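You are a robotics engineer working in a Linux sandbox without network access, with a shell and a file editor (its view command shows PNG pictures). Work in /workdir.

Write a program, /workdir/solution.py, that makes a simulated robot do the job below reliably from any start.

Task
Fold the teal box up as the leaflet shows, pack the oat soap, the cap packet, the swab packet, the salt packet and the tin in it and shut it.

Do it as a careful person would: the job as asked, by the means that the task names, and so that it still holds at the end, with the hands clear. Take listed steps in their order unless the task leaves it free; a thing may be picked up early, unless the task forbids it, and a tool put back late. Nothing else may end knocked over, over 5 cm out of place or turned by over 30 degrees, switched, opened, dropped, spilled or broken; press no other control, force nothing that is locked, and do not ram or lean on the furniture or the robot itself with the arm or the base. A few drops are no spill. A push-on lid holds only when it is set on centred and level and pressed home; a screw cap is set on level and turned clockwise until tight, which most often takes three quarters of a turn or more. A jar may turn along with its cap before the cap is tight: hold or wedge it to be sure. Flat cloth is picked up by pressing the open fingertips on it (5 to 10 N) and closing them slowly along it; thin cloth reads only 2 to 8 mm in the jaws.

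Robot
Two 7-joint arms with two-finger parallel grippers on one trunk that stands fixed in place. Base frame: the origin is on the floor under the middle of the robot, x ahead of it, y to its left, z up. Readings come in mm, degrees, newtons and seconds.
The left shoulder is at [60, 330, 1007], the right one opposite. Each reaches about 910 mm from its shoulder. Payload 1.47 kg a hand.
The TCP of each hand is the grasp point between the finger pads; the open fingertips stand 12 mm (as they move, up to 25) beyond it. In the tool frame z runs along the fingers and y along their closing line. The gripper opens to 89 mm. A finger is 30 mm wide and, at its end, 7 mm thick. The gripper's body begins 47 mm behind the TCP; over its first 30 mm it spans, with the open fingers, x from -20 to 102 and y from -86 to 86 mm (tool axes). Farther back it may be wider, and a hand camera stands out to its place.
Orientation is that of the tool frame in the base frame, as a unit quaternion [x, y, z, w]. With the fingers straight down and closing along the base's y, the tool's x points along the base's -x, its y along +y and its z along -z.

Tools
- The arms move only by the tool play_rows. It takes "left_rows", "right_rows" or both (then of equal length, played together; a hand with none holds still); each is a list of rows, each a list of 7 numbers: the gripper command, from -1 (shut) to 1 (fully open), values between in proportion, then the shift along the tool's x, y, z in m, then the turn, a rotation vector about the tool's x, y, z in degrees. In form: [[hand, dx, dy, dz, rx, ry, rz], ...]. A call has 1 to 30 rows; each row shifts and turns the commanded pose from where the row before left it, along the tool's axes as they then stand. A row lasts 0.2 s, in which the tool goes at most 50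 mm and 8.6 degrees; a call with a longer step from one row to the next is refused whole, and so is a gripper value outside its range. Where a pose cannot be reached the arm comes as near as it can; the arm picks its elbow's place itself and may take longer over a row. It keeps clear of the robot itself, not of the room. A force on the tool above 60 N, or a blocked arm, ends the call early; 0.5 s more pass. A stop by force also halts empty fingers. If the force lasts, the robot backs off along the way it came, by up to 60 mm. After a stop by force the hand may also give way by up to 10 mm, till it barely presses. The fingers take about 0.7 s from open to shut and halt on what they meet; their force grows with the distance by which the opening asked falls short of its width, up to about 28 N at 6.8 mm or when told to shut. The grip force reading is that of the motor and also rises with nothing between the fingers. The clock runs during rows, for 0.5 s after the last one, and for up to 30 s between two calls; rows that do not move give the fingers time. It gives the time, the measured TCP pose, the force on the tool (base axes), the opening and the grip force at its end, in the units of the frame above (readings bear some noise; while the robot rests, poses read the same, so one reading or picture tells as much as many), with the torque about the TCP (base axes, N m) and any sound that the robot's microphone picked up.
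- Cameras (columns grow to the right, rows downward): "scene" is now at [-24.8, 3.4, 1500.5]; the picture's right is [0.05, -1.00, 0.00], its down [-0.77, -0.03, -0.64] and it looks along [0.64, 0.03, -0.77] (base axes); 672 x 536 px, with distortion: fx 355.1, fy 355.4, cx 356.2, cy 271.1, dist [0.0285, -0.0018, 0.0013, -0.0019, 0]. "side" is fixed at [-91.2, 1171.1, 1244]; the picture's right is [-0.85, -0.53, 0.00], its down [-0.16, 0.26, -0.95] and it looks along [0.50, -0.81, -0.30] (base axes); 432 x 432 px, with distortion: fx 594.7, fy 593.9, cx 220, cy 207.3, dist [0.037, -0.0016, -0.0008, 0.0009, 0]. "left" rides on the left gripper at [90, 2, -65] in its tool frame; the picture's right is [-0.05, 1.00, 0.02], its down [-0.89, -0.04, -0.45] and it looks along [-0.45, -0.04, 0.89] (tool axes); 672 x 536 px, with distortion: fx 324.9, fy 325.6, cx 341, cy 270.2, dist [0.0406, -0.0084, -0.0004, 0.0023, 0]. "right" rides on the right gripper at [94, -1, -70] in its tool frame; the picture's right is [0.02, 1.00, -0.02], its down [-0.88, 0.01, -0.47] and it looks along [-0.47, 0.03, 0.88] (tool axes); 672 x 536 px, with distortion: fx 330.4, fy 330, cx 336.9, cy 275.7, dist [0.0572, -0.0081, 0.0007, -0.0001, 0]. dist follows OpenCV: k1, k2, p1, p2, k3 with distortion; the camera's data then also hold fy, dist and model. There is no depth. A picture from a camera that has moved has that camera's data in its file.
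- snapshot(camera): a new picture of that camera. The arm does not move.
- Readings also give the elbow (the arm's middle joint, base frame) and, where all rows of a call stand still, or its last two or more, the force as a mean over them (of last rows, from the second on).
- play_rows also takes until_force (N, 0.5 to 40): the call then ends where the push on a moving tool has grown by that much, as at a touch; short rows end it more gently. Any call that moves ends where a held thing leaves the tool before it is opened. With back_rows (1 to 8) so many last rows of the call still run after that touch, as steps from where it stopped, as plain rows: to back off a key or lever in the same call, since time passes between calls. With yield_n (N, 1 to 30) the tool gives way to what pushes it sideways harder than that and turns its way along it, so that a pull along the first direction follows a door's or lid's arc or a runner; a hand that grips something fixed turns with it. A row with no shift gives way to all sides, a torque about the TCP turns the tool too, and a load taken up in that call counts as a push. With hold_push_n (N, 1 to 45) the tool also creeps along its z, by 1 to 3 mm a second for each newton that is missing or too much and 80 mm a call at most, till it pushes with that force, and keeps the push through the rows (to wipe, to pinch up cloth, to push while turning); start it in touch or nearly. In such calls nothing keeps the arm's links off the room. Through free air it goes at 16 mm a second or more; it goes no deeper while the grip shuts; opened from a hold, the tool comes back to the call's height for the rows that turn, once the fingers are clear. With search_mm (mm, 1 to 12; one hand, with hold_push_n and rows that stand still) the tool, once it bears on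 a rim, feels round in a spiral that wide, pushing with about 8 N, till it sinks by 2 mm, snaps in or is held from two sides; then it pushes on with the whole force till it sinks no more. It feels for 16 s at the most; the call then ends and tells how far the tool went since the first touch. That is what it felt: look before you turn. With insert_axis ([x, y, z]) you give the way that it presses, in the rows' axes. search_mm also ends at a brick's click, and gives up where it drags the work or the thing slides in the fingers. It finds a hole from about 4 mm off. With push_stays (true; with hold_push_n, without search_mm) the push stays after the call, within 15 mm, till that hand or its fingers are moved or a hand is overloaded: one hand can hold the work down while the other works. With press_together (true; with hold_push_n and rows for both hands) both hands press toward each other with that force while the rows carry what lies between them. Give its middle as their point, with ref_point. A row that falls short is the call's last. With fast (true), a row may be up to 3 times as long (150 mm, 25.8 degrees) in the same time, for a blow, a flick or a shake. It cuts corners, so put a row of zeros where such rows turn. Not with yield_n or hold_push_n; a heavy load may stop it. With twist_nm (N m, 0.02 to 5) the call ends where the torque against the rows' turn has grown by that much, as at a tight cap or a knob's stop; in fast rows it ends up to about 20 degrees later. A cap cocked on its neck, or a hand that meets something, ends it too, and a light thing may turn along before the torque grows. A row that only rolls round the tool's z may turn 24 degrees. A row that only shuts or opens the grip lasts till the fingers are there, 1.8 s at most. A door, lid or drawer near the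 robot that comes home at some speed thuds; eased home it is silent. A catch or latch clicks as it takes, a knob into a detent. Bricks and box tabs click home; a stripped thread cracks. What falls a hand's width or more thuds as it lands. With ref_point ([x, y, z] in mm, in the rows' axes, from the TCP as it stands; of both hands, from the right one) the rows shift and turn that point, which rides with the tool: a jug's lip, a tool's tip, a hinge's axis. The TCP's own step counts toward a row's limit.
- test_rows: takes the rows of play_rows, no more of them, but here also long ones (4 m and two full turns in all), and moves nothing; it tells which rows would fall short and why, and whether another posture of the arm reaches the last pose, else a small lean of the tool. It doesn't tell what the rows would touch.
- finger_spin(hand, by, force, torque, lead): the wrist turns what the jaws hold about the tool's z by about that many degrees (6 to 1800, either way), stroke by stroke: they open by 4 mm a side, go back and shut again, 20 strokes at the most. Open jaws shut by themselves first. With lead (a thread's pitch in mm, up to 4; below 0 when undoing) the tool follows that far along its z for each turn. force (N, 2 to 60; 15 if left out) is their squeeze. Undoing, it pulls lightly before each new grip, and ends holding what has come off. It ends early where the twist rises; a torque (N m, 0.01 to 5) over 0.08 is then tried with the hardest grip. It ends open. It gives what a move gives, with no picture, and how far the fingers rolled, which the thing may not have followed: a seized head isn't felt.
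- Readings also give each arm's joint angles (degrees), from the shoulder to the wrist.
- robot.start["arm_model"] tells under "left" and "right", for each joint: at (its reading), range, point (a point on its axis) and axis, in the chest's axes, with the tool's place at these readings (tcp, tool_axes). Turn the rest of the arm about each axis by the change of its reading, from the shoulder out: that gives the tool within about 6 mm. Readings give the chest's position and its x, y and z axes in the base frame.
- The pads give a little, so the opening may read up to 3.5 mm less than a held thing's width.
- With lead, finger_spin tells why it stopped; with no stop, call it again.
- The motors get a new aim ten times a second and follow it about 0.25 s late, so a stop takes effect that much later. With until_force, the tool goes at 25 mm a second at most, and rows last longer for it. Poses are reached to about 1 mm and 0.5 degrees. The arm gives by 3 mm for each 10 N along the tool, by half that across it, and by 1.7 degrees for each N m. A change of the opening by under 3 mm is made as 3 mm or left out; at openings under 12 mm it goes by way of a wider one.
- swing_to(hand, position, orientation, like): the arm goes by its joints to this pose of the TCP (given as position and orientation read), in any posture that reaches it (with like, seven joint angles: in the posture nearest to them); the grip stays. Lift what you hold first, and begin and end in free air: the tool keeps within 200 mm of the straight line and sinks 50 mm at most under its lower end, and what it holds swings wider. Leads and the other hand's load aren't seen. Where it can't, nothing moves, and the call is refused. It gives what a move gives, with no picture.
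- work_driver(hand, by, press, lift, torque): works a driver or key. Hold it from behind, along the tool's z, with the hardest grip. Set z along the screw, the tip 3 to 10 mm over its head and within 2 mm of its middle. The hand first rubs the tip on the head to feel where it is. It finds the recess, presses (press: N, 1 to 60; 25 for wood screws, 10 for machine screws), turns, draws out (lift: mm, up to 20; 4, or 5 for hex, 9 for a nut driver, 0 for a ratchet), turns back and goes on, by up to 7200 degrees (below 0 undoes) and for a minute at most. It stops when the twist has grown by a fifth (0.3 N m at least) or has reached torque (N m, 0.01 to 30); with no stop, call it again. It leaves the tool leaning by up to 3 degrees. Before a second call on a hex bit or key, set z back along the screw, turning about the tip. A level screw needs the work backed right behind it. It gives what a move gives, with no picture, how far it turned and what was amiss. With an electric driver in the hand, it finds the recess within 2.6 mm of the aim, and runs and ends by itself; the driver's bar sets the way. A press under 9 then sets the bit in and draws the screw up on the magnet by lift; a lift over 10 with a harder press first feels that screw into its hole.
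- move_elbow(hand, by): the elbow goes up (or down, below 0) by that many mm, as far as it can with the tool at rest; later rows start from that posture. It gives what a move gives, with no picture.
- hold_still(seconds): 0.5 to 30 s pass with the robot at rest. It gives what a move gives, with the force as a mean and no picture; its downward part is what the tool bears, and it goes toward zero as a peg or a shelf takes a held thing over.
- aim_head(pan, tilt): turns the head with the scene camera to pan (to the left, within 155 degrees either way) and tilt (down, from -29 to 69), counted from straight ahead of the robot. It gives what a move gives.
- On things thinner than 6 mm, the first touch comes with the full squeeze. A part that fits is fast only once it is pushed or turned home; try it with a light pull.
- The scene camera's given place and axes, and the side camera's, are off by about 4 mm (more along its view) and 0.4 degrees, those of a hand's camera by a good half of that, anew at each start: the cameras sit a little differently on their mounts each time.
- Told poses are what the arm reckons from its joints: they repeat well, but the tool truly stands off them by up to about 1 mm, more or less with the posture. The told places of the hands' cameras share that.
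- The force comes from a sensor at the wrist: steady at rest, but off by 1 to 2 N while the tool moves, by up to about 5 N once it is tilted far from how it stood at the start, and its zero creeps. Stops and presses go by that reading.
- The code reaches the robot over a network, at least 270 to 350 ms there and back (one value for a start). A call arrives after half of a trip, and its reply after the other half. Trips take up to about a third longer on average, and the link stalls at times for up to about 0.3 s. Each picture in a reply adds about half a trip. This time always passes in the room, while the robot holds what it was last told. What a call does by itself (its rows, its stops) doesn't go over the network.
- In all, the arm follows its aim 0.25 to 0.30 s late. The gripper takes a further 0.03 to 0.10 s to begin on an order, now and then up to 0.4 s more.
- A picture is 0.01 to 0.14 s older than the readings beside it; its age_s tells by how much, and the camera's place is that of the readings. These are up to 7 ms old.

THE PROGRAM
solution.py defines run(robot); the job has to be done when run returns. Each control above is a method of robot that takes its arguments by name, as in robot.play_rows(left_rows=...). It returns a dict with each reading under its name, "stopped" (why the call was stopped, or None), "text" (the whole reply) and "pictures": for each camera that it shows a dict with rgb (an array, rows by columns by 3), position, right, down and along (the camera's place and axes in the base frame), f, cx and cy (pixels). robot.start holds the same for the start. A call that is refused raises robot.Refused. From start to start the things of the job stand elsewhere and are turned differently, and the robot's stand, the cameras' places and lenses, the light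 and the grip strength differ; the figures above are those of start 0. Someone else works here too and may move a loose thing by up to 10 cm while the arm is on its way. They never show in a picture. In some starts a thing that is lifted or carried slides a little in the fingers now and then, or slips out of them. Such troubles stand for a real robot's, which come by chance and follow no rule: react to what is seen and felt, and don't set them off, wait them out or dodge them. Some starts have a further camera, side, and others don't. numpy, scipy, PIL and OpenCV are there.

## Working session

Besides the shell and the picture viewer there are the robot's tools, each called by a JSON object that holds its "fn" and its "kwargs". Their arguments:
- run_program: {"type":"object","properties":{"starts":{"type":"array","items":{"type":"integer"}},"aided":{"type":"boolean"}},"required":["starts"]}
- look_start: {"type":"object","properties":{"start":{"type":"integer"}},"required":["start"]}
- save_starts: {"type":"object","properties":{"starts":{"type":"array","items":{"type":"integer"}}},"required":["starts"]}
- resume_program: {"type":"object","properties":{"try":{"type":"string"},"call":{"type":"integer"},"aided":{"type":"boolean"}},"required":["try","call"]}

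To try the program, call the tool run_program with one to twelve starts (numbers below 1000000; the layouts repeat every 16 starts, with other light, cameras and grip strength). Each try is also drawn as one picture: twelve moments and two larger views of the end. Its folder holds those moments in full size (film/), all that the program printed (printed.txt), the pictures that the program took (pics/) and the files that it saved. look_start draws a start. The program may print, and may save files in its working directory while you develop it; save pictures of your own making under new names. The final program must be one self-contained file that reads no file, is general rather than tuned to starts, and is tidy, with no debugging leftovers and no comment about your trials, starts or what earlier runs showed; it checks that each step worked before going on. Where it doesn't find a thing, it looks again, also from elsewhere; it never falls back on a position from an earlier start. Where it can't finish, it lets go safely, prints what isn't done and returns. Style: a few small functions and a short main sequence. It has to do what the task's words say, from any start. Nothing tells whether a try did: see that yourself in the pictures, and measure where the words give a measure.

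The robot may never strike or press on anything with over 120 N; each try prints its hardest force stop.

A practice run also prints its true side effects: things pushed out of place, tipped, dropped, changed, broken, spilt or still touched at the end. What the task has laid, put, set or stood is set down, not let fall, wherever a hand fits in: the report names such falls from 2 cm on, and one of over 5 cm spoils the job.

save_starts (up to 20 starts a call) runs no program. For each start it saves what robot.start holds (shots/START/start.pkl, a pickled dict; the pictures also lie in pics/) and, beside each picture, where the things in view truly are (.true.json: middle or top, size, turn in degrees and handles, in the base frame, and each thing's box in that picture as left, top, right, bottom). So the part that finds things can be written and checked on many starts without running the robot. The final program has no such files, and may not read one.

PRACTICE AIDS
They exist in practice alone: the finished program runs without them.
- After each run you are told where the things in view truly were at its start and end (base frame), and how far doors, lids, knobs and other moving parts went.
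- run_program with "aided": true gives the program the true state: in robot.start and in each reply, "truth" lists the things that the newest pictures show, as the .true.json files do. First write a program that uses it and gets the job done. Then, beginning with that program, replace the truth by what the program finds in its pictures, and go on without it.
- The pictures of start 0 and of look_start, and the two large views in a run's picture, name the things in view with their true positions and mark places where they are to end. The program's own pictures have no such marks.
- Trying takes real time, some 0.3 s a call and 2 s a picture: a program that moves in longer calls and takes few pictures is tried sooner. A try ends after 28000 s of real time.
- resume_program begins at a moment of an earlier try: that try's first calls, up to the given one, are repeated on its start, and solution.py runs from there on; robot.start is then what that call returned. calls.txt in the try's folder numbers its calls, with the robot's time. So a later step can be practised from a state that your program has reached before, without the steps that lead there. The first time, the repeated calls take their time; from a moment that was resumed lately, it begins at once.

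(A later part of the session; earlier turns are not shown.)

```bash
cd /workdir; cat src/6_pack.py src/4_table.py
```

```text
# ---------------------------------------------------------------- picking and placing

Site = namedtuple('Site', 'table sides leaflet station places')
Grasp = namedtuple('Grasp', 'cost pose width awry room')

# Where each thing goes in the box: x, y, and whether the jaws take it by its ends.
SLOTS = {'cap packet': (-35, 50, False), 'tin': (36, 50, False), 'swab packet': (0, -28, False),
         'oat soap': (-46, -26, True), 'salt packet': (45, -26, True)}


@cache
def hand_shape(gap):
    """Points on the edges of the hand and its camera, in the tool frame."""
    finger, knuckle = gap / 2, 52 + .38 * gap
    flank = vec((15, finger + 7, 24), (15, finger + 12, 14), (15, finger + 15, -28), (15, knuckle, -36),
                (22, knuckle, -65), (45, 40, -85), (40, 40, -260))
    flank = np.vstack([flank, flank[::-1] * (-1, 1, 1)])
    camera = vec((30, 23, -60), (110, 23, -58), (121, 23, -80), (40, 23, -110))
    return rim([shape * (1, side, 1) for shape in (flank, camera) for side in (1, -1)], 8)[0]


def search_table(box):
    """Rough places of all the things, from the head's camera."""
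    box.rig.withdraw()
    scene, (table, (right, left), leaflet, *_) = box.rig.look('scene'), box.site
    hidden = scene.cover([leaflet.world(LEAFLET), leaflet.world(LEAFLET * (1.25, 1, 0))])
    return find_things(scene, table.grid(np.arange(6, 600, 3), np.arange(right + 20, left - 20, 3)), hidden)


def look_down_at(rig, place):
    """The arm on that side, and its camera's view of the place from above."""
    arm, other = rig.arms[::1 if place[1] > 0 else -1]
    other.park()
    offset = (place - arm.shoulder)[:2]
    heading = bearing(offset) + arm.side * np.interp(np.linalg.norm(offset), (350, 550), (80, 0))
    arm.settle(Pose(place + 400 * UP, tool(heading, LENS_TILT, heading + 180), LENS))
    arm.follow(arm.moved(gap=89))
    return arm, rig.look(arm.name)


def likely_places(box, name):
    yield box.site.places[name]
    yield search_table(box)[name]
    yield box.frame.origin
    yield from box.site.table.grid((110, 270), np.arange(-500, 501, 200)).reshape(-1, 3)


def find_thing(box, name):
    """The arm that is over the thing, the thing and its neighbours."""
    for place in likely_places(box, name):
        for _ in range(2):
            arm, view = look_down_at(box.rig, place)
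            thing = spot_thing(view, name, place, 170)
            if thing.score < .58:
                break
            if np.linalg.norm(thing.frame.origin - place) < 50:
                others = [spot_thing(view, other, at, 80) for other, at in box.site.places.items()
                          if other != name and np.linalg.norm(at - place) < 200]
                apart = [np.linalg.norm(other.frame.origin - thing.frame.origin) > 25 for other in others]
                if any(other.score > thing.score for other, far in zip(others, apart) if not far):
                    break
                box.site.places[name] = thing.frame.origin
                return arm, thing, [other for other, far in zip(others, apart) if far and other.score > .4]
            place = thing.frame.origin
    raise Trouble(f'the {name} is nowhere to be seen')


def obstacles(box, others):
    leaflet = box.site.leaflet
    faces = [leaflet.world(LEAFLET * (1, share, 1)) for share in np.linspace(.04, 1, 13)]
    faces += [leaflet.world([(0, y, 0), (154, y, 261), (193, y, 0)]) for y in (-170, 170)]
    faces += [other.frame.world(footprint(other) + z * UP) for other in others for z in (8, 19)]
    walls = rim(box_faces(box.angles), 5)[0]
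    return np.vstack([rim(faces, 5)[0], box.frame.world(walls[walls[:, 2] > 5])])


def choose_grasp(arm, thing, around):
    """The best grasp: upright, wide open and as the slot asks, if room and reach allow."""
    styles = [(pitch, 22, 0, 4) for pitch in range(-35, 31, 5)] + [(0, 13, aside, 10) for aside in (-8, 0, 8)]
    grasps, around = [], KDTree(around)
    for quarter, (pitch, play, aside, height) in product(range(0, 360, 15 if thing.name == 'tin' else 90), styles):
        ends = quarter % 180 == 90 and thing.length > thing.width
        width, heading = thing.length if ends else thing.width, thing.frame.yaw + quarter
        pose = Pose(thing.frame.origin + (height + (6, 15) @ abs(ray(pitch))) * UP, tool(heading, pitch, heading),
                    vec(aside, 0, finger_length(width) - 6), min(width + play, 89))
        tcp = pose.point - pose.turn.apply(pose.at)
        if arm.stretch(tcp, pose.turn) > 633 or not arm.can_turn_to(pose):
            continue
        swept = np.vstack([hand_shape(pose.gap) - rise * UP for rise in range(0, 280, 40)]
                          + [hand_shape(width - 8), hand_shape(width - 26)])    # no wall may come between the jaws
        room = min(30, around.query(tcp + pose.turn.apply(swept), distance_upper_bound=30)[0].min())
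        awry = abs(pitch) + 20 * (ends != SLOTS[thing.name][2])
        cost = (awry + height + abs(aside) + np.interp(room, (0, 5, 15, 30), (250, 60, 2, 0)) + 6 * max(0, width - 72)
                + (pose.turn * arm.turn.inv()).magnitude() / 3.5)
        grasps.append(Grasp(cost, pose, width, awry, room))
    if not grasps:
        raise Trouble(f'the {thing.name} is out of reach')
    return min(grasps, key=lambda grasp: grasp.cost)


def pick_up(arm, thing, pose, width):
    shaft = -pose.turn.apply(UP)
    arm.follow(*[pose._replace(point=pose.point + shaft * rise / shaft[2], pace=FAST) for rise in (280, 150, 60)])
    view = arm.rig.look(arm.name)
    again = spot_thing(view, thing.name, thing.frame.origin, 70)
    if again.score < .3 or np.linalg.norm(again.frame.origin - thing.frame.origin) > 18:
        raise Trouble(f'the {thing.name} has moved')
    width = outer_width(view, again, lean_and_heading(pose.turn)[1], width)
    arm.feel_to(pose)
    for squeeze in np.arange(3.5, 13, 3.05):    # by the least steps: a hard grip crushes a packet
        arm.follow(arm.moved(gap=width - squeeze), dwell=.8)
        if arm.read('grasp_force') > 1.7:
            return
    raise Trouble(f'the jaws missed the {thing.name}')


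def raised(route, around):
    """A route's poses, raised in a single arch over whatever is in the way of the hand and its load."""
    load = Frame(TIP).grid(range(-40, 41, 10), (-25, 0, 25)).reshape(-1, 3)
    shape, plan = np.vstack([hand_shape(route[0][2]), load]), KDTree(around[:, :2])
    lifts = []
    for tcp, turn, _ in route:
        points = tcp + turn.apply(shape)
        pairs = KDTree(points[:, :2]).sparse_distance_matrix(plan, 14, output_type='ndarray')
        lifts.append(np.max(around[pairs['j'], 2] - points[pairs['i'], 2] + 16, initial=0))
    lifts = maximum_filter1d(lifts, 3)
    lifts = np.minimum(np.maximum.accumulate(lifts), np.maximum.accumulate(lifts[::-1])[::-1])
    return [Pose(tcp + lift * UP, turn, 0 * UP, gap, 30) for (tcp, turn, gap), lift in zip(route, lifts)]


def carry(box, arm, goal, around):
    """Take what the hand holds over a pose by the lowest way: straight, or along a lane beside the box."""
    arm.follow(arm.moved((THING_HEIGHT + 11) * UP))
    (_, start, level), (_, end, _) = box.frame.local(vec(arm.where(goal.at), goal.point))
    goal = goal._replace(point=vec(*goal.point[:2], arm.where(goal.at)[2]), gap=arm.gap, pace=20)
    turns = arm.turn, goal.turn, box.pose(UP, tool(-90)).turn
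    lanes = [[goal._replace(point=box.frame.world((x, y, level)), turn=turn) for y, turn in zip((start, end), pair)]
             for x in (90, 145, 175) for pair in product(turns, turns)]
    ways = [raised(arm.route([arm.moved(), *lane, goal]), around)
            for lane in ([], *lanes) if all(map(arm.can_turn_to, lane))]
    arm.follow(*min(ways, key=lambda way: sum(pose.point[2] - arm.tcp[2] + 10 for pose in way)))


def set_down(arm, grasp):
    """Lower what the hand still holds until it stands, let go of it and rise."""
    if arm.read('grasp_force') > 1:
        arm.follow(arm.moved((grasp.point[2] - 6 - arm.where(grasp.at)[2]) * UP), until_force=3)
    arm.follow(arm.moved(gap=min(89, arm.read('finger_gap') + 9)), dwell=.8)
    arm.follow(arm.moved(60 * UP))
    arm.rise(CLEAR_HEIGHT)


def outside(frame, points, x, ys):
    """How far points lie outside the strip up to x and between the ys of a frame."""
    local = frame.local(points)
    return np.hypot(np.maximum(abs(local[..., 0]) - x, 0), local[..., 1] - np.clip(local[..., 1], *ys))


def leeway(box, points):
    """How far points are from the work on the blank, on its way to the station and there."""
    station = box.site.station
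    swept = [outside(frame, points, 150, (-215, 370)) for frame in between(box.frame, station)]
    return np.min([outside(box.frame, points, 180, (-40, 70)), *swept, outside(station, points, 180, (-250, 400))], 0)


def spare_spot(box, arm, name):
    table, (right, left), *_, places = box.site
    spots = table.grid(np.arange(70, 260, 10), np.arange(right + 70, left - 70, 10)).reshape(-1, 3)
    reach = np.linalg.norm((spots - arm.shoulder)[:, :2], axis=1)
    apart = np.min([np.linalg.norm(spots - at, axis=1) for other, at in places.items() if other != name], 0)
    free = (leeway(box, spots) > 70) & (300 < reach) & (reach < 690)
    costs = np.linalg.norm(spots - places[name], axis=1) + 10 * np.maximum(0, 130 - apart) + 1e4 * ~free
    return spots[np.argmin(costs)]


def free_slot(box, thing):
    """The place and heading nearest to a thing's slot at which it fits in, along with the fingers."""
    *slot, ends = SLOTS[thing.name]
    grid = Frame(0 * UP).grid(np.arange(-120, 120), np.arange(-120, 120))
    taken = 10. * (abs(grid).max(2) > 78)
    for other in box.packed.values():
        taken += outside(other.frame, grid, other.length / 2, (-other.width / 2, other.width / 2)) == 0
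    held, free = (thing.length, thing.width) if ends else (thing.width, thing.length)
    size, detour = (int(held) + 33, int(free) + 8), np.linalg.norm(grid[..., :2] - slot, axis=2)
    turned, *spot = best([25 * ends - detour - 3000 * cv2.blur(taken, size),
                          25 * (not ends) - detour - 3000 * cv2.blur(taken, size[::-1])])
    return grid[tuple(spot)], -90 * turned


def move_thing(box, arm, thing, around, grasp, slot=None):
    """Take a thing to a slot or, if there is none or the grasp is not fit for it, to a spare spot."""
    pose = grasp.pose
    if slot and not grasp.awry:
        goal = box.pose(slot[0], tool(slot[1]), pose.at)
    else:
        goal = pose._replace(point=spare_spot(box, arm, thing.name))
    try:
        pick_up(arm, thing, pose, grasp.width)
        carry(box, arm, goal, around)
    finally:
        box.site.places[thing.name] = vec(*arm.where(pose.at)[:2], box.site.table.origin[2])
        set_down(arm, pose)


def clear_away(box, name):
    for _ in range(TRIES):
        arm, thing, others = find_thing(box, name)
        if leeway(box, thing.frame.origin) > 50:
            return
        around = obstacles(box, others)
        move_thing(box, arm, thing, around, choose_grasp(arm, thing, around))
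    raise Trouble(f'the {name} is still in the way')


def nudge(box, seat):
    """Press on a thing that lies against a wall of the box, and slide it inward."""
    arm, inward = box.rear, np.clip(-seat.origin / 2, -16, 16) * (1, 1, 0)
    box.stand_by(box.front)
    box.stand_by(arm)
    hold_ridge(box)
    box.visit(arm, box.pose(np.clip(seat.origin, -62, 62) + 62 * UP, tool(0)))
    arm.follow(arm.moved(-55 * UP), until_force=2)
    arm.press(5)
    arm.follow(arm.moved(box.frame.axes @ inward, pace=3))
    box.rig.withdraw()


def pack(box, name, slack=9):
    """Move a thing until it is seen in the box, clear of where the lid's wings and flap come down."""
    box.packed.pop(name, None)
    for _ in range(TRIES):
        arm, thing, others = find_thing(box, name)
        if outside(box.frame, thing.frame.origin, 83, (-88, 86)) < 100:
            box.locate()
        around = obstacles(box, others)
        grasp, slot = choose_grasp(arm, thing, around), free_slot(box, thing)
        seat = Frame(box.frame.local(thing.frame.origin), box.frame.flip * (thing.frame.yaw - box.frame.yaw))
        astray = abs(vec(*seat.origin - slot[0], nearest(seat.yaw, 0, 90) * (name != 'tin'))).max()
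        jutting = outside(box.frame, thing.frame.world(footprint(thing)), 76, (-77, 88)).max()
        cramped = grasp.room < 6 and abs(seat.origin).max() < 83
        if not jutting and (astray < slack or cramped):
            box.packed[name] = thing._replace(frame=seat)
            return
        if cramped:
            nudge(box, seat)
        else:
            move_thing(box, arm, thing, around, grasp, slot)
    raise Trouble(f'the {name} is not in its place')


def check_on(box, name):
    pack(box, name, np.inf)


# ---------------------------------------------------------------- the table and the things

LEAFLET = vec((0, 214, 0), (0, -214, 0), (154, -214, 261), (154, 214, 261))
THING_HEIGHT = 19

# A thing's usual size and the share by which that may differ; its tint and how far the light may shift that.
Kind = namedtuple('Kind', 'length width play tint spread')
KINDS = {
    'cap packet': Kind(50, 50, .01, (.105, -.12), .11),
    'tin': Kind(45, 45, .08, (.39, -.05), .175),
    'swab packet': Kind(76, 34, .08, (.02, .01), .11),
    'oat soap': Kind(63, 43, .08, (.235, .12), .14),
    'salt packet': Kind(56, 40, .08, (-.045, -.165), .115),
}


def find_table(scene, close_views, blank):
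    """A frame on the table's near edge, and how far the table goes to either side."""
    lines = [view.lines() * (cv2.dilate(tealness(view), np.ones((7, 7))) < .5)[..., None]
             for view in (scene, *close_views)]
    finds = []
    for yaw in np.arange(-16, 16, .25):
        frame = Frame((blank.origin[2] - CARD / 2) * UP, yaw)
        depths = np.arange(210, frame.local(blank.world((0, 75, 0)))[0] - 20)
        grid = frame.grid(depths, np.arange(-560, 560, 10))
        seen = [view.along(image, grid, frame.axes[:, 1]).mean(1) for view, image in zip((scene, *close_views), lines)]
        scores = seen[0] * (np.mean(seen[1:], 0).clip(0) + .03)
        finds.append((scores.max(), frame.moved((depths[scores.argmax()], 0, 0))))
    table, edges = max(finds, key=lambda find: find[0])[1], np.linalg.norm(lines[0], axis=2)
    sides = []
    for across in np.arange(-400, -860, -2), np.arange(400, 860, 2):
        lines = np.percentile(scene.sample(edges, table.grid(np.arange(20, 500, 10), across)), 25, 0)
        sides.append(across[np.argmax(lines > .3 * lines.max() + .7 * np.median(lines[:50]))])
    return table, sides


def find_leaflet(view, table):
    edges, points = cv2.GaussianBlur(view.edges(), (0, 0), 1), rim([LEAFLET], 25)[0]
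    places = table.grid(np.arange(260, 520, 5), np.arange(-400, 400, 5)).reshape(-1, 1, 3)
    yaws = np.arange(-30, 31, 1.5)
    turn, place = best([view.sample(edges, places + spin(UP, yaw).apply(points)).mean(1) for yaw in yaws])
    return Frame(places[place, 0], yaws[turn])


Thing = namedtuple('Thing', 'score name frame length width')


def footprint(thing):
    if thing.name == 'tin':
        return vec(*[(*ray(angle), 0) for angle in range(0, 360, 45)]) * thing.width / 2
    return vec((1, 1, 0), (-1, 1, 0), (-1, -1, 0), (1, -1, 0)) * (thing.length / 2, thing.width / 2, 0)


def spot_thing(view, name, centre, radius):
    """Where four edges of the thing's size close round its colour, near a point of the table."""
    kind, span, finds = KINDS[name], np.arange(-radius, radius), []
    light, straight = np.log(view.rgb + 20), .4 if name == 'tin' else .85
    tinted = np.max([weight * np.exp(-(np.linalg.norm(view.tint - full * vec(*kind.tint), axis=2) / kind.spread) ** 4)
                     for full, weight in ((1.1, 1), (.85, 1), (.55, .6))], 0)    # glare pales it
    tinted = np.float32(tinted * np.interp(view.rgb.max(2), (50, 110), (0, 1)))

    def mean(image, length, width):
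        return cv2.blur(image, (int(width) | 1, int(length) | 1))

    for yaw in range(-90, 90, 3):
        grid = Frame(centre, yaw).grid(span, span)
        pixels = view.project(grid + THING_HEIGHT * UP)
        slopes = [np.linalg.norm(slope, axis=2) for slope in np.gradient(pick(light, pixels), axis=(0, 1))]
        ends = mean(np.tanh(15 * slopes[0]), 0, straight * kind.width)
        sides = mean(np.tanh(15 * slopes[1]), straight * kind.length, 0)
        colour = mean(pick(tinted, pixels), *vec(*kind[:2]) * max(straight, .7))
        for scale in np.arange(.9, 1.11, .034):
            long, wide = (round(scale * size / 2) for size in kind[:2])
            scores = colour * (np.roll(ends, long, 0) * np.roll(ends, -long, 0)
                               * np.roll(sides, wide, 1) * np.roll(sides, -wide, 1)) ** .25
            spot = best(scores)
            finds.append(Thing(scores[spot], name, Frame(grid[spot], yaw), scale * kind.length, scale * kind.width))
    return max(finds, key=lambda thing: thing.score)


def outer_width(view, thing, heading, width):
    """A thing's width across a heading, where a printed border may have passed for its edge."""
    top, kind = Frame(thing.frame.origin + THING_HEIGHT * UP, heading), KINDS[thing.name]
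    reaches, outer = width / 2 + np.arange(-4, 4, .25), 0
    for side in 1, -1:
        profile = view.sample(view.rgb, top.grid(range(-12, 13), side * reaches)).mean(0)
        change = np.linalg.norm(np.gradient(np.log(profile + 20), axis=0), axis=1)
        outer += reaches[change >= .35 * change.max()].max()
    usual = min(kind[:2], key=lambda size: abs(size - width))
    return np.clip(outer if outer > width + 1.5 else width, usual * (1 - kind.play), usual * (1 + kind.play))


def find_things(view, grid, hidden):
    """Rough places of the things: printed blobs on a 3 mm grid over the table, told apart by tint."""
    pixels = view.project(grid + THING_HEIGHT / 2 * UP)
    free = pick(cv2.dilate(np.maximum(hidden, tealness(view) > .5), np.ones((3, 3))), pixels) < .1
    plan = pick(view.rgb, pixels)
    tints = cv2.GaussianBlur(pick(view.tint, pixels), (0, 0), 2)
    plan[~free] = np.median(plan[free], 0)
    change = np.log((plan + 20) / (cv2.medianBlur(np.uint8(plan), 51) + 20.))
    odd = np.tanh(9 * np.linalg.norm(change - .8 * change.mean(2, keepdims=True), axis=2)) * free
    printed = cv2.GaussianBlur(pick(view.edges(), pixels) * free, (0, 0), 5)
    places, costs = [], []
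    for _ in range(10):
        blobs = cv2.GaussianBlur(odd, (0, 0), 5, borderType=cv2.BORDER_CONSTANT) * printed ** .7
        spot = best(blobs)
        places.append(grid[spot])
        costs.append([np.linalg.norm(tints[spot] - kind.tint) / kind.spread - 2 * np.log(blobs[spot] + .01)
                      for kind in KINDS.values()])
        odd[np.linalg.norm(grid - grid[spot], axis=2) < 42] = 0
    return dict(zip(KINDS, vec(*places)[linear_sum_assignment(np.transpose(costs))[1]]))
```

```bash
cd /workdir; sed -n 1,40p runs/089_start404/log.txt | cut -c1-260; sed -n 50,60p runs/089_start404/calls.txt | cut -c1-400; cat dev/shim.py; cat dev/widths.py; ls runs/089_start404 runs/089_start404/pics | head -60
```

```text
[1 t1] ===== survey
[25 t56] survey Frame(origin=array([ 591.9, -179.3,  738.9]), yaw=9.10898675956022, flip=1) (array([ 0. ,  0.5, -0.9]), -0.1, 0) Frame(origin=array([413.1, -39.8, 738.1]), yaw=-5.5, flip=1)
[25 t56] ===== clear_away cap packet
[29 t74] found cap packet 0.94 [ 0.3  1.1 -7.9] [-194.2 -152.8   -0.8] -12
[33 t86] grip cap packet est 46.7 asked 46.0 gap 48.6 N 5.2 ('s', 4.0)
[43 t104] found cap packet 0.94 [-1.   0.6 -7.9] [-200.9 -286.9   -0.8] -12
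[43 t104] ===== clear_away tin
[47 t111] found tin 0.89 [-1.5 -0.7 -8.9] [ -41.7 -371.5   -0.8] -66
[47 t111] ===== clear_away swab packet
[53 t122] found swab packet 0.98 [ 1.1  1.2 -7.9] [ 39.4 396.2  -0.8] -99
[57 t134]   !! ['move_thing', 'pick_up'] heard: crack stopped in row 5 (left hand): the held thing left the tool; the commanded pose is now the measured one
[60 t141] PRINT A step went wrong: stopped in row 5 (left hand): the held thing left the tool; the commanded pose is now the measured one. |  ['clear_away', 'move_thing', 'move_thing', 'pick_up', 'follow', 'follow']
[70 t154] locate 0.0 606 [-0.6 -0.7] -0.5 err [ 0.2 -0.  -0.9] 0.4 0
[70 t154] measure back wall 0.0 | 
[73 t154] locate 0.0 600 [ 0. -0.] -0.0 err [ 0.2 -0.  -0.9] 0.4 0
[80 t166] locate 0.0 598 [-0.1  0.2] -0.0 err [ 0.3 -0.2 -0.9] 0.4 0
[86 t175] found swab packet 0.93 [ 1.9 -0.3 -7.9] [ 38.9 394.9  -0.8] -99
[91 t190] grip swab packet est 31.8 asked 25.2 gap 26.2 N 2.3 ('s', 6.8)
[101 t210] found swab packet 0.91 [ 2.4  0.8 -7.9] [ 72.9 529.5  -0.8] -99
[101 t210] ===== clear_away oat soap
[105 t217] found oat soap 0.95 [ 0.   0.4 -8.9] [192.8 388.6  -0.8] 27
[109 t230] grip oat soap est 58.8 asked 55.3 gap 59.5 N 7.8 ('s', 4.7)
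[119 t248] found oat soap 0.95 [ 1.   0.2 -8.9] [202.4 558.9  -0.8] 27
[119 t248] ===== clear_away salt packet
[125 t258] found salt packet 0.88 [-1.5  0.6 -8.9] [ -71.5 -251.9   -0.8] 18
[129 t271] grip salt packet est 50.4 asked 49.6 gap 52.5 N 3.8 ('s', 3.4)
[139 t289] found salt packet 0.88 [-1.2 -0.2 -8.9] [-158.8 -423.6   -0.8] 18
[139 t289] ===== look_over box
[146 t300] locate 0.0 617 [ 0.  -0.1] 0.0 err [ 0.2 -0.1 -0.9] 0.4 0
[146 t300] ===== fold_up near side
[154 t318] locate 0.0 484 [-1.6 -1.4] 0.2 err [ 1.8  1.3 -0.9] 0.1 0
[173 t353] locate 0.0 267 [4.  1.5] 0.2 err [-1.3 -0.3 -0.9] -0.1 0
[180 t373] measure near side 90.0 | nS=90 nFE=-22 nBE=-22
[180 t373] ===== draw_near near side
[190 t389] locate 0.0 704 [-1.4  0.1] -0.2 err [ 0.1 -0.4 -0.9] 0.2 0
[206 t423] locate 0.0 685 [-0.6 -0.8] -0.2 err [-0.2  0.6 -0.9] -0.3 0
[206 t423] ===== fold_up far side
[214 t441] locate 0.0 433 [-2.1 -0.9] 0.1 err [ 1.9  1.5 -0.9] -0.4 0
[232 t476] locate 0.19 366 [-0.5 -0.6] -0.4 err [ 0.5  0.8 -0.9] 0.0 0
[239 t496] measure far side 88.5 | fS=88 fFE=-15 fBE=-15 nS=86 nFE=-22 nBE=-22
50 119.2 s swing_to
51 120.5 s hold_still
52 121.6 s play_rows
53 122.0 s snapshot
54 128.2 s play_rows
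55 128.5 s snapshot
56 132.3 s play_rows
57 134.4 s play_rows
58 136.4 s play_rows
59 138.5 s play_rows
60 140.8 s play_rows

# ===== dev shim
import pickle, traceback, sys, os
np.set_printoptions(suppress=True, precision=1, linewidth=250, legacy='1.25')
LOG = open('log.txt', 'w'); DET = open('detail.txt', 'w'); T = {}; REC = []; G = {}
def note(*a):
    for f in (LOG, DET): print(f"[{G['spy'].n} t{G['spy'].t:.0f}]", *a, file=f, flush=True)
def tname(name):
    far, near = ('right', 'left') if abs(T['teal box']['yaw']) < 90 else ('left', 'right')
    return 'teal box ' + name.replace('far', far).replace('near', near).replace('wing', 'lid wing').replace('flap', 'lid flap')
def tangles(): return {n: T[tname(n)]['now'] for n in PANELS if T and tname(n) in T}
AB = {'far side': 'fS', 'near side': 'nS', 'far front ear': 'fFE', 'near front ear': 'nFE', 'far back ear': 'fBE', 'near back ear': 'nBE', 'front wall': 'FW', 'wall top': 'WT', 'inner wall': 'IW', 'back wall': 'BW', 'lid': 'LID', 'far wing': 'fW', 'near wing': 'nW', 'flap': 'FL'}
def tstr(fresh=False): return ' '.join(f"{AB[n]}={a:.0f}" + ('' if T[tname(n)]['n'] >= G['spy'].n - 3 else '?') for n, a in tangles().items() if abs(a) > 1.5 and T[tname(n)]['n'] >= G['spy'].n - 3 * (not fresh))
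def terr(fr):
    if not T: return fr.origin, round(fr.yaw, 1)
    t = T['teal box']; return fr.local(vec(*t['centre']) + vec(*1.2 * ray(t['yaw'] + 90), 0)), round(nearest(t['yaw'] - fr.yaw, 0, 180), 1), t['tilt']
class Spy:
    def __init__(s, r): s.r, s.n, s.t, s.start, s.Refused = r, 0, 0, r.start, r.Refused; s.take(r.start)
    def take(s, rep):
        s.t = rep.get('t', s.t)
        for t in rep.get('truth', []): T[t['name']] = dict(t, n=s.n)
    def __getattr__(s, k):
        def call(**kw):
            rep = getattr(s.r, k)(**kw); s.n += 1; s.take(rep)
            who = [f.name for f in traceback.extract_stack()[:-1] if f.name not in ('follow', 'run', '<module>', 'call', '<listcomp>', '<lambda>', 'w', '_run_code', '_run_module_as_main')][-2:]
            if k == 'snapshot':
                p = dict(rep['pictures'][kw['camera']]); p['rgb'] = cv2.imencode('.png', p['rgb'])[1]
                REC.append(dict(n=s.n, who=who, cam=kw['camera'], pic=p, truth=dict(T), box=G.get('box') and (tuple(G['box'].frame), dict(G['box'].angles)), site=G.get('box') and [dict(x) if isinstance(x, dict) else tuple(x) for x in G['box'].site], reply={a: b for a, b in G['rig'].reply.items() if a not in ('pictures', 'truth', 'text')}))
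                return rep
            extra = [l for l in rep['text'].split('\n') if not l.startswith(('t:', 'left_', 'right_', 'chest', 'head pan')) and 'joints allow' not in l and 'changed by as much' not in l and 'stops so far' not in l]
            if extra and k == 'play_rows' and not ('until_force' in kw and rep['stopped']): note('  !!', who, ' '.join(extra)[:260])
            b = G.get('box'); o = ''
            for h in ('left', 'right'):
                if h + '_rows' in kw or kw.get('hand') == h:
                    p = rep[h + '_position'] + Rot.from_quat(rep[h + '_orientation']).apply(TIP); F = vec(*rep[h + '_force'])
                    if b: p, F = b.frame.local(p), F @ b.frame.axes
                    o += f" {h[0].upper()} {p} F{F} g{rep[h + '_finger_gap']:.0f} q{[round(q) for q in rep[h + '_joint angles']]}"
            if o: print(s.n, f't{s.t:.0f}', '/'.join(who), ' '.join(o.split()), tstr(True), terr(b.frame) if b and T else '', file=DET, flush=True)
            return rep
        return call
def print(*a, **k):
    if 'file' in k: __import__('builtins').print(*a, **k)
    else: note('PRINT', *a, '|', tstr(), sys.exc_info()[2] and [f.name for f in traceback.extract_tb(sys.exc_info()[2]) if f.name != 'w'][1:] or ''); __import__('builtins').print(*a)
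def after(owner, name, f):
    g = owner[name] if isinstance(owner, dict) else getattr(owner, name)
    def w(*a, **k):
        r = g(*a, **k); f(r, *a); return r
    w.__name__ = name
    owner.__setitem__(name, w) if isinstance(owner, dict) else setattr(owner, name, w)
GL = globals()
after(GL, 'align', lambda r, v, i, f, *a: G.update(al=(r[1], f.local(r[0].origin)[:2], round(r[0].yaw - f.yaw, 1), 'err', *terr(r[0]))))
after(GL, 'overflow', lambda r, *a: note('locate', round(r, 2), *G['al']))
after(Box, 'measure', lambda r, b, name, v: note('measure', name, r, '|', tstr()))
after(GL, 'find_thing', lambda r, b, name: note('found', name, round(r[1].score, 2), r[1].frame.origin - T[name]['centre'] if T else '', b.frame.local(r[1].frame.origin), round(r[1].frame.yaw - b.frame.yaw)))
after(GL, 'pick_up', lambda r, arm, t, p, w: note('grip', t.name, 'est', round(w, 1), 'asked', round(arm.gap, 1), 'gap', arm.read('finger_gap'), 'N', arm.read('grasp_force'), T and ('s', round(min(T[t.name]['size'][:2], key=lambda s: abs(s - w)) - arm.gap, 1))))
after(GL, 'choose_grasp', lambda r, *a: G.update(gr=r))
after(GL, 'free_slot', lambda r, *a: G.update(sl=r))
_mt = move_thing
def move_thing(b, arm, t, ar, g, slot=None):
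    if g.awry or g.room < 12: note('grasp awry', round(g.width), g.awry, 'room', round(g.room, 1), g.pose.at, round(g.pose.gap))
    if slot: note('slot', *slot)
    _mt(b, arm, t, ar, g, slot)
after(GL, 'survey', lambda b, rig: (G.update(box=b), note('survey', b.frame, terr(b.frame), b.site.table)))
after(Rig, '__init__', lambda r, rig, robot: G.update(rig=rig))
_persist, _run = persist, run
def persist(robot, step, recover):
    if hasattr(step, 'func'): note('=====', step.func.__name__, *step.args[1:])
    return _persist(robot, step, recover)
def finish():
    G['rig'].look('scene'); note('END', tstr()); pickle.dump((REC, G['rig'].camera_errors), open('rec.pkl', 'wb'))
def run(robot):
    G['spy'] = robot = Spy(robot)
    try: _run(robot)
    except Exception: note(traceback.format_exc()[-700:], tstr())
    finish()
exec(open('/workdir/dev/off.py').read())
import os
out=[]
for d in sorted(glob.glob('runs/07[168]_*')+glob.glob('runs/08[016]_*')):
    if not os.path.exists(d+'/rec.pkl'): continue
    R=rec(d[5:]); far=None
    for r in R:
        if r['who'][-2:]==['look_down_at','look']: far=r
        if r['who'][-2:]==['pick_up','look']:
            p=vec(*r['reply'][r['cam']+'_position'])
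            T=r['truth']
            name=min([n for n in NAMES if n in T],key=lambda n:np.linalg.norm(T[n]['centre'][:2]-p[:2]))
            if np.linalg.norm(vec(*far['truth'][name]['centre'])-T[name]['centre'])>3 or T[name]['tilt']>10: continue
            out.append((d[5:],name,far,r))
print(len(out)); pickle.dump(out,open('tmp/widths.pkl','wb'))
runs/089_start404:
calls.txt
detail.txt
film
film.png
log.txt
pics
printed.txt
rec.pkl
solution.py

runs/089_start404/pics:
000_left.json
000_left.png
000_right.json
000_right.png
000_scene.json
000_scene.png
000_side.json
000_side.png
010_scene.json
010_scene.png
013_left.json
013_left.png
016_left.json
016_left.png
021_right.json
021_right.png
024_right.json
024_right.png
032_scene.json
032_scene.png
033_scene.json
033_scene.png
038_right.json
038_right.png
041_right.json
041_right.png
056_right.json
056_right.png
061_right.json
061_right.png
069_left.json
069_left.png
072_left.json
072_left.png
082_scene.json
082_scene.png
088_scene.json
088_scene.png
089_left.json
089_left.png
090_right.json
090_right.png
091_scene.json
091_scene.png
092_left.json
092_left.png
093_right.json
093_right.png
```

```bash
cd /workdir; cat src/1_core.py src/2_vision.py src/7_main.py
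```

```text
"""Fold the teal box, pack the five things in it and shut it.

Lengths are in mm, angles in degrees and forces in newtons. The box frame has its
origin in the middle of the box's floor, x pointing away from the robot and y towards
the lid. One hand pins the card while the other folds it: the "front" hand works at the
front wall's end of the blank, the "rear" hand at the lid's end.
"""
import re
from collections import namedtuple
from contextlib import suppress
from functools import cache, partial
from itertools import product

import cv2
import numpy as np
from scipy.ndimage import maximum_filter1d
from scipy.optimize import least_squares, linear_sum_assignment
from scipy.spatial import KDTree
from scipy.spatial.transform import Rotation as Rot

TRIES = 5


class Trouble(Exception):
    """A step did not work out."""


def vec(*values):
    return np.array(values, float)


def ray(angle):
    return vec(np.cos(np.radians(angle)), np.sin(np.radians(angle)))


def bearing(v):
    return float(np.degrees(np.arctan2(v[1], v[0])))


def nearest(angle, to, period=360):
    return to + (angle - to + period / 2) % period - period / 2


def spin(axis, angle):
    return Rot.from_rotvec(np.multiply(axis, angle), degrees=True)


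def steps(start, end, size):
    return np.linspace(start, end, 2 + int(abs(end - start) / size))


def blend(keys, count):
    """Rows of numbers that lead through the keys in so many steps each."""
    return [row for a, b in zip(keys, keys[1:]) for row in np.linspace(a, b, count + 1)[1:]]


# ---------------------------------------------------------------- arms

UP = vec(0, 0, 1)
TIP = vec(0, 0, 24.3)       # middle of the shut fingers' end, in the tool frame
TOE = vec(15, 0, 24.3)      # its edge on the camera's side
HEEL = vec(-15, 0, 24.3)    # its other edge
LENS = vec(92, 0, -67)
LENS_TILT = 27
CLEAR_HEIGHT = 1000         # above everything but the leaflet
FAST, SLOW = 45, 11         # mm a row, in free air and near things

# The tool, turned by `turn`, has its point `at` on `point`; it gets there at `pace`.
Pose = namedtuple('Pose', 'point turn at gap pace', defaults=(TIP, 0, SLOW))


def tool(heading, lean=0, towards=0):
    """Fingers down, the camera on the side `heading`, the wrist leaning `towards`."""
    return spin(vec(*ray(towards + 90), 0), lean) * spin(UP, heading) * spin((1, 0, 0), 180)


def lean_and_heading(turn):
    shaft = -turn.apply(UP)
    lean = vec(*ray(bearing(shaft) + 90), 0) * np.degrees(np.arccos(np.clip(shaft[2], -1, 1)))
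    return lean, bearing((spin(lean, -1) * turn).apply((1, 0, 0)))


def finger_length(gap):
    return float(np.interp(gap, (0, 11, 22, 44, 67, 89), (24.3, 25.1, 24.9, 23.3, 19.2, 12)))


class Arm:
    """One arm, with the pose that it was last told to take."""

    def __init__(self, rig, name):
        self.rig, self.name = rig, name
        self.side = 1 if name == 'left' else -1
        self.shoulder = vec(60, 330 * self.side, 1007)
        self.gap = self.read('finger_gap')
        self.sync()

    def read(self, key):
        return self.rig.reply[f'{self.name}_{key}']

    def force(self):
        return vec(*self.read('force'))

    def where(self, at=TIP):
        return self.read('position') + Rot.from_quat(self.read('orientation')).apply(at)

    def sync(self):
        self.tcp, self.turn = vec(*self.read('position')), Rot.from_quat(self.read('orientation'))

    def stretch(self, tcp, turn):
        """Distance from the shoulder to the wrist's bending joint."""
        offset = turn.inv().apply(tcp - self.shoulder) - 247 * UP
        return np.hypot(np.hypot(*offset[:2]) - 76, offset[2])

    def can_turn_to(self, pose):
        roll = lean_and_heading(pose.turn)[1] - bearing(pose.point - self.shoulder)
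        return abs(nearest(roll + 10 * self.side, 0)) < 160

    def resolve(self, pose):
        """TCP and turn for a pose, leaning towards the shoulder where the reach needs it."""
        axis = vec(*ray(bearing(pose.point - self.shoulder) - 90), 0)
        for lean in np.arange(0, 45, .5):
            turn = spin(axis, lean) * pose.turn
            tcp = pose.point - turn.apply(pose.at)
            if self.stretch(tcp, turn) < 637:
                break
        return tcp, turn

    def route(self, poses):
        """The poses, filled in to one (tcp, turn, gap) a row."""
        forearm = self.where(-247 * UP) - self.read('elbow')
        tcp, (lean, heading) = self.tcp, lean_and_heading(self.turn)
        heading = nearest(heading, bearing(forearm) + self.side * self.read('joint angles')[6])
        route = []
        for pose in poses:
            goal, turn = self.resolve(pose)
            to_lean, to_heading = lean_and_heading(turn)
            to_heading = nearest(to_heading, heading)
            if abs(to_heading - heading) > 40:    # go round the way that the wrist allows
                to_heading = nearest(to_heading, bearing(goal - self.shoulder) - 10 * self.side)
            swing = np.hypot(np.linalg.norm(to_lean - lean), to_heading - heading)
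            count = int(max(np.linalg.norm(goal - tcp) / pose.pace, swing / 7.2)) + 1
            for f in np.arange(1, count + 1) / count:
                turn = spin(lean + f * (to_lean - lean), 1) * tool(heading + f * (to_heading - heading))
                route.append((tcp + f * (goal - tcp), turn, pose.gap))
            tcp, lean, heading = goal, to_lean, to_heading
        return route

    def row(self, tcp, turn, gap):
        shift = self.turn.inv().apply(tcp - self.tcp) / 1000
        roll = (self.turn.inv() * turn).as_rotvec(degrees=True)
        self.tcp, self.turn, self.gap = tcp, turn, gap
        return [float(v) for v in (np.clip(gap / 44.4 - 1, -1, 1), *shift, *roll)]

    def moved(self, shift=0, **changes):
        """The present pose, shifted."""
        return Pose(self.tcp + shift, self.turn, 0 * UP, self.gap)._replace(**changes)

    def follow(self, *poses, **options):
        return self.rig.follow({self: poses}, **options)

    def feel_to(self, *poses):
        """Go through poses gently; nothing ought to be in the way."""
        if self.follow(*poses, until_force=5):
            raise Trouble('the fingers met something on their way')

    def give(self, force):
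        """How far the arm yields to a force on the tool."""
        out = self.tcp - self.shoulder
        span, axes = np.hypot(*out[:2]), spin(UP, bearing(out))
        compliance = vec((550, 0, .48 * span), (0, 1.65 * span, 0), (.48 * span, 0, 1.13 * span))
        return axes.apply(compliance @ axes.inv().apply(force) / 1000)

    def eased(self, share=1):
        """The pose in which the push on the tool is gone, or more than that."""
        return self.moved(self.give(share * self.force()), pace=6)

    def bear(self, force, dwell=0):
        """Shift the aim by as much as brings the force on the tool to this one."""
        self.follow(self.moved(-self.give(force - self.force()), pace=3.5), dwell=dwell)

    def press(self, newtons):
        """Bear down on what is under the fingers."""
        drift = self.force() * (1, 1, 0)
        for _ in range(6):
            self.bear(newtons * UP + drift)
            if self.force()[2] > .8 * newtons:
                return
        raise Trouble('the fingers found nothing to press on')

    def rise(self, height):
        """Ease off whatever the fingers press on, then go straight up to a height."""
        rise = height - self.where()[2]
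        if rise > 20:
            eased = self.give(1.2 * self.force()) * (np.linalg.norm(self.force()) > 5)
            self.follow(*[self.moved(eased + up * UP, pace=pace) for up, pace in ((0, 6), (10, SLOW), (rise, FAST))])

    def settle(self, pose):
        """Go to a pose in free air by the joints, with the elbow up."""
        tcp, turn = self.resolve(pose)
        out = bearing(tcp - self.shoulder)
        roll = nearest(lean_and_heading(turn)[1] - out, -10 * self.side)
        self.rig.reply = self.rig.robot.swing_to(
            hand=self.name, position=tcp.tolist(), orientation=turn.as_quat().tolist(),
            like=[-self.side * out, 0, 0, 115, 0, 65, self.side * roll])
        self.rig.wait()
        self.sync()

    def park(self):
        rest = Pose(vec(330, 560 * self.side, 1050), tool(0))
        if np.linalg.norm(self.where() - rest.point) > 5:
            self.settle(rest)

    def withdraw(self):
        """Let go of the card and take the hand aside."""
        if self.where()[2] < CLEAR_HEIGHT - 100:
            self.follow(self.eased())
            self.follow(self.moved(gap=max(self.gap, 16)), dwell=.6)
        self.rise(CLEAR_HEIGHT)
        self.park()


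class Rig:
    """The robot, with its latest readings."""

    def __init__(self, robot):
        self.robot = robot
        self.wait()
        self.arms = self.left, self.right = Arm(self, 'left'), Arm(self, 'right')
        self.clicks = 0
        self.camera_errors = {name: np.zeros(7) for name in ('left', 'right', 'scene')}

    def wait(self, seconds=.5):
        self.reply = self.robot.hold_still(seconds=seconds)

    def follow(self, plans, dwell=0, heed_slips=True, **options):
        """Lead arms through their poses together. Tells whether a wanted touch ended it."""
        routes = {arm: arm.route(poses) for arm, poses in plans.items()}
        ahead = range(max(map(len, routes.values())) + int(dwell * 5))
        while ahead:
            rows = {f'{arm.name}_rows': [arm.row(*route[min(i, len(route) - 1)]) for i in ahead[:30]]
                    for arm, route in routes.items()}
            self.reply = self.robot.play_rows(**rows, **options)
            self.clicks += self.reply['text'].count('click')
            stop, played = self.reply['stopped'], 30
            if stop or 'out of reach' in self.reply['text']:
                short = max(np.linalg.norm(arm.tcp - arm.read('position')) for arm in routes)
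                for arm in self.arms if stop else routes:
                    arm.sync()
                if stop and 'until_force' in options:
                    return True
                if not heed_slips and (slip := re.search(r'row (\d+).*left the tool', stop or '')):
                    played = max(1, int(slip[1]))
                elif stop or short > 8:
                    raise Trouble(stop or 'a pose is out of reach')
            ahead = ahead[played:]
        return False

    def withdraw(self):
        lower, higher = sorted(self.arms, key=lambda arm: arm.tcp[2])
        with suppress(Trouble, self.robot.Refused):    # the other arm may be in its way
            higher.withdraw()
        lower.withdraw()
        higher.withdraw()

    def look(self, camera):
        picture = self.robot.snapshot(camera=camera)['pictures'][camera]
        return View(picture, self.camera_errors[camera])


# ---------------------------------------------------------------- cameras


class Frame(namedtuple('Frame', 'origin yaw flip', defaults=(0, 1))):
    """A level frame; with flip -1 its y axis is mirrored."""

    @property
    def axes(self):
        return spin(UP, self.yaw).as_matrix() * (1, self.flip, 1)

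    def world(self, points):
        return self.origin + np.asarray(points, float) @ self.axes.T

    def local(self, points):
        return (points - self.origin) @ self.axes

    def moved(self, shift, turn=0):
        return Frame(self.world(shift), self.yaw + self.flip * turn, self.flip)

    def pose(self, point, turn, at=TIP, gap=0, pace=SLOW):
        mirror = (1, self.flip, 1)
        return Pose(self.world(point), Rot.from_matrix(self.axes @ turn.as_matrix() * mirror), at * mirror, gap, pace)

    def grid(self, xs, ys):
        return self.world(np.stack(np.meshgrid(xs, ys, 0, indexing='ij'), -1)[:, :, 0])


class View:
    """A picture, and its camera corrected by an error: shift, turn and zoom."""

    def __init__(self, picture, error):
        self.picture, self.error = picture, error
        self.rgb = cv2.GaussianBlur(picture['rgb'].astype(np.float32), (0, 0), .7)
        red, green, blue = cv2.split(self.rgb + 1)
        self.tint = np.dstack([red - blue, 2 * green - red - blue]) / (red + green + blue)[..., None]

    def lines(self):
        """The edges in the picture, as vectors of their strength and twice their direction."""
        light = np.log(self.rgb + 20)
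        runs = cv2.Sobel(light, -1, 0, 1) - 1j * cv2.Sobel(light, -1, 1, 0)
        strength = np.linalg.norm(runs, axis=2) + 1e-6
        lines = np.pad(((runs ** 2).sum(2) * np.tanh(2 * strength) / strength ** 2)[4:-4, 4:-4], 4)
        return np.dstack([lines.real, lines.imag])

    def edges(self):
        return np.linalg.norm(self.lines(), axis=2)

    def project(self, points):
        camera = self.picture
        axes = spin(self.error[3:6], 1).as_matrix() @ vec(camera['right'], camera['down'], camera['along'])
        seen = (points - camera['position']) @ axes.T + self.error[:3]
        flat = seen[..., :2] / np.maximum(seen[..., 2:], 1)
        k1, k2, p1, p2, _ = camera['dist']
        square = np.minimum((flat ** 2).sum(-1, keepdims=True), 3)
        scale = 1 + self.error[6] + k1 * square + k2 * square ** 2 + 2 * np.clip(flat, -2, 2) @ vec([p2], [p1])
        return (flat * scale + square * (p2, p1)) * (camera['f'], camera['fy']) + (camera['cx'], camera['cy'])

    def sample(self, image, points):
        return pick(image, self.project(points))

    def along(self, lines, points, runs):
        """How strongly the lines at these points run in these directions."""
        run = np.angle((self.project(points + runs) - self.project(points)) @ (1, 1j))
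        return (self.sample(lines, points) @ (1, 1j) / np.exp(2j * run)).real

    def cover(self, faces):
        """The part of the picture that these faces take up."""
        mask = np.zeros(self.rgb.shape[:2], np.float32)
        for face in faces:
            cv2.fillPoly(mask, [np.int32(np.clip(self.project(face), -5000, 5000) * 16)], 1, shift=4)
        return mask


def pick(image, pixels):
    return cv2.remap(image, np.float32(np.clip(pixels, -9, 9999)), None, cv2.INTER_LINEAR,
                     borderMode=cv2.BORDER_REPLICATE)


def rim(faces, spacing):
    """Points along the faces' edges, and the edges' directions there."""
    edges = [(a, b - a) for face in faces for a, b in zip(face, np.roll(face, -1, 0))]
    marks = [(a + f * run, run / np.linalg.norm(run)) for a, run in edges
             for f in steps(0, 1, spacing / np.linalg.norm(run))[1:-1]]
    return np.swapaxes(marks, 0, 1)


def match(plan, cell, faces, yaws, border):
    """Per cell of a top view: how well the faces stand out there, and at which yaw."""
    half = int((np.linalg.norm(np.vstack(faces), axis=1).max() + border) / cell) + 1
    scores = []
    for yaw in yaws:
        inside = np.zeros((2 * half + 1,) * 2, np.uint8)
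        for face in faces:
            corners = spin(UP, yaw).apply(face)[:, 1::-1] / cell + half
            cv2.fillPoly(inside, [np.int32(corners * 16)], 1, shift=4)
        around = (cv2.distanceTransform(1 - inside, cv2.DIST_L2, 3) * cell <= border) - inside
        scores.append(cv2.filter2D(plan, -1, inside / inside.sum() - around / around.sum()))
    return np.max(scores, 0), np.asarray(yaws)[np.argmax(scores, 0)]


def best(scores):
    return np.unravel_index(np.argmax(scores), np.shape(scores))


def trace(view, image, frame, faces, reach):
    """Points of the faces' silhouette, its normals, and where the image falls off along them."""
    points, runs = rim(faces, 4)
    pixels = view.project(frame.world(points))
    normals = (view.project(frame.world(points + runs)) - pixels) @ vec((0, 1), (-1, 0))
    normals /= np.linalg.norm(normals, axis=1, keepdims=True) + 1e-9
    offsets = np.arange(-reach - 2, reach + 2.1, .25)
    cover = pick(view.cover(map(frame.world, faces)), pixels[:, None] + normals[:, None] * vec([-2.5], [2.5]))
    facing = cover[:, 0] - cover[:, 1]
    normals *= np.sign(facing)[:, None]
    profile = pick(image, pixels[:, None] + normals[:, None] * offsets[:, None])
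    falls = profile[:, :-12] - profile[:, 12:] + profile[:, 4:-8] - profile[:, 8:-4]
    found = offsets[6:-6][falls.argmax(1)]
    good = (abs(facing) > .9) & (abs(found) < reach) & np.all((pixels > 4) & (pixels < vec(*image.shape[::-1]) - 5), 1)
    good &= falls.max(1) > .3 * np.percentile(image, 99.5)
    return points[good], normals[good], (pixels + found[:, None] * normals)[good]


def misfits(views, traces, frame):
    return np.concatenate([((view.project(frame.world(points)) - found) * normals).sum(1)
                           for view, (points, normals, found) in zip(views, traces)])


def align(views, images, frame, faces, errors=(), find_height=False):
    """The frame in which the faces fit the views, and how many rim points agree.

    The camera errors that are given are adjusted along with it.
    """
    def apply(guess):
        for error, share in zip(errors, guess[4:].reshape(-1, 7)):
            error[:] = share * (2.5, 2.5, 2.5, .25, .25, .25, .007)
        return frame.moved(guess[:3] * (1, 1, find_height), guess[3])

    def residuals(guess):
        return np.r_[np.arctan(misfits(views, traces, apply(guess))), .05 * guess[:4], 2 * guess[4:]]

    guess = np.zeros(4 + 7 * len(errors))
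    for reach in 16, 8, 4, 2.5:
        traces = [trace(view, image, frame, faces, reach) for view, image in zip(views, images)]
        guess = least_squares(residuals, np.r_[0, 0, 0, 0, guess[4:]], method='lm', ftol=1e-5).x
        frame = apply(guess)
    return frame, int((abs(misfits(views, traces, frame)) < 1.5).sum())


# ---------------------------------------------------------------- the job

def find_blank(view):
    origin, yaw, _ = find_box(view, Frame(DESK_HEIGHT * UP), [{}], 180)[0]
    rough = Frame(origin, nearest(yaw, 0, 180), 1 if -90 <= yaw < 90 else -1)
    return align([view], [tealness(view)], rough, box_faces({}), find_height=True)[0]


def feel_card(arm, view, blank):
    """The height of the card's middle, by a touch where nothing lies on it."""
    spots = blank.grid((0,), (0, 70, 140, 210))
    bare = spots[best(view.sample(cv2.blur(np.float32(tealness(view) > .5), (61, 61)), spots).round(1))]
    arm.follow(Pose(bare + 45 * UP, tool(90), pace=FAST))
    if not arm.follow(arm.moved(-80 * UP, pace=3), until_force=3):
        raise Trouble('the fingers did not reach the table')
    height = arm.where()[2] - CARD / 2
    arm.rise(CLEAR_HEIGHT)
    return height


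def work_place(table, flip):
    """Along the table's edge, between the arms, with the near panels overhanging."""
    start = table.moved((108, 0, 0))
    return start.moved((0, -120 * flip - start.origin[1], CARD / 2))._replace(flip=flip)


def survey(rig):
    """Find the blank, take the table's height by touch, and tune the cameras on the blank."""
    rig.withdraw()
    rig.reply = rig.robot.aim_head(pan=0, tilt=52)
    blank, views = find_blank(rig.look('scene')), []
    middle = np.minimum(blank.world((0, 75, 390)), (560, 1e4, 1e4))
    for arm in rig.arms:
        for heading in 90 * arm.side, -90 * arm.side:
            arm.follow(Pose(middle + (0, heading, 0), tool(heading), LENS, 89, FAST))
            views.append(rig.look(arm.name))
        if arm is rig.right:
            height = feel_card(arm, views[-1], blank)
        arm.park()
    scene = rig.look('scene')
    if np.linalg.norm(find_blank(scene).origin - blank.origin) > 12:
        raise Trouble('the blank has moved')
    blank.origin[2] = height
    every = [scene, *views]
    blank = align(every, [*map(tealness, every)], blank, box_faces({}), rig.camera_errors.values())[0]
    table, sides = find_table(scene, views, blank)
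    box = Box(rig, Site(table, sides, find_leaflet(scene, table), work_place(table, blank.flip), {}), blank)
    box.site.places.update(search_table(box))
    return box


def plan(box):
    """The steps of the job, in the leaflet's order."""
    # The table's edge would catch the fingers where the near side is flush with it.
    flush = abs(box.site.table.local(box.frame.world((-140, 50, 0)))[0]) < 14
    first, second = ('far side', 'near side') if flush else ('near side', 'far side')
    return [*[(clear_away, name) for name in KINDS], (look_over, 'box'),
            (fold_up, first), (draw_near, first), (fold_up, second),
            *[(fold_in, f'{side} {end} ear') for end in ('front', 'back') for side in ('near', 'far')],
            (square_up, 'far side'), (square_up, 'near side'),
            (wedge_up, 'inner wall'), (crease, 'wall top'), (roll_over, 'inner wall'),
            (fold_up, 'far wing'), (fold_up, 'near wing'), (fold_up, 'flap'),
            (touch_up, 'far wing'), (touch_up, 'near wing'), (swing_up, 'back wall'),
            *[(step, name) for step in (pack, check_on) for name in SLOTS], (look_over, 'box'), (shut, 'lid')]


def resume(box, name):
    box.search(name)
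    look_over(box, name)


def persist(robot, step, recover):
    """Take a step; where it goes wrong, recover and take it anew."""
    for failures in range(TRIES):
        try:
            if failures:
                recover()
            return step()
        except (Trouble, robot.Refused) as trouble:
            print(f'A step went wrong: {trouble}.')
    raise Trouble(f'{TRIES} tries failed')


def run(robot):
    rig, undone = Rig(robot), [(survey, 'table')]
    try:
        box = persist(robot, partial(survey, rig), rig.withdraw)
        undone = plan(box)
        while undone:
            step, name = undone[0]
            persist(robot, partial(step, box, name), partial(resume, box, name))
            undone.pop(0)
        print('The box is folded, packed and shut.')
    except Trouble:
        print('Not done:', ', '.join(f"{step.__name__.replace('_', ' ')} the {name}" for step, name in undone))
    with suppress(Trouble):
        persist(robot, rig.withdraw, rig.wait)
```

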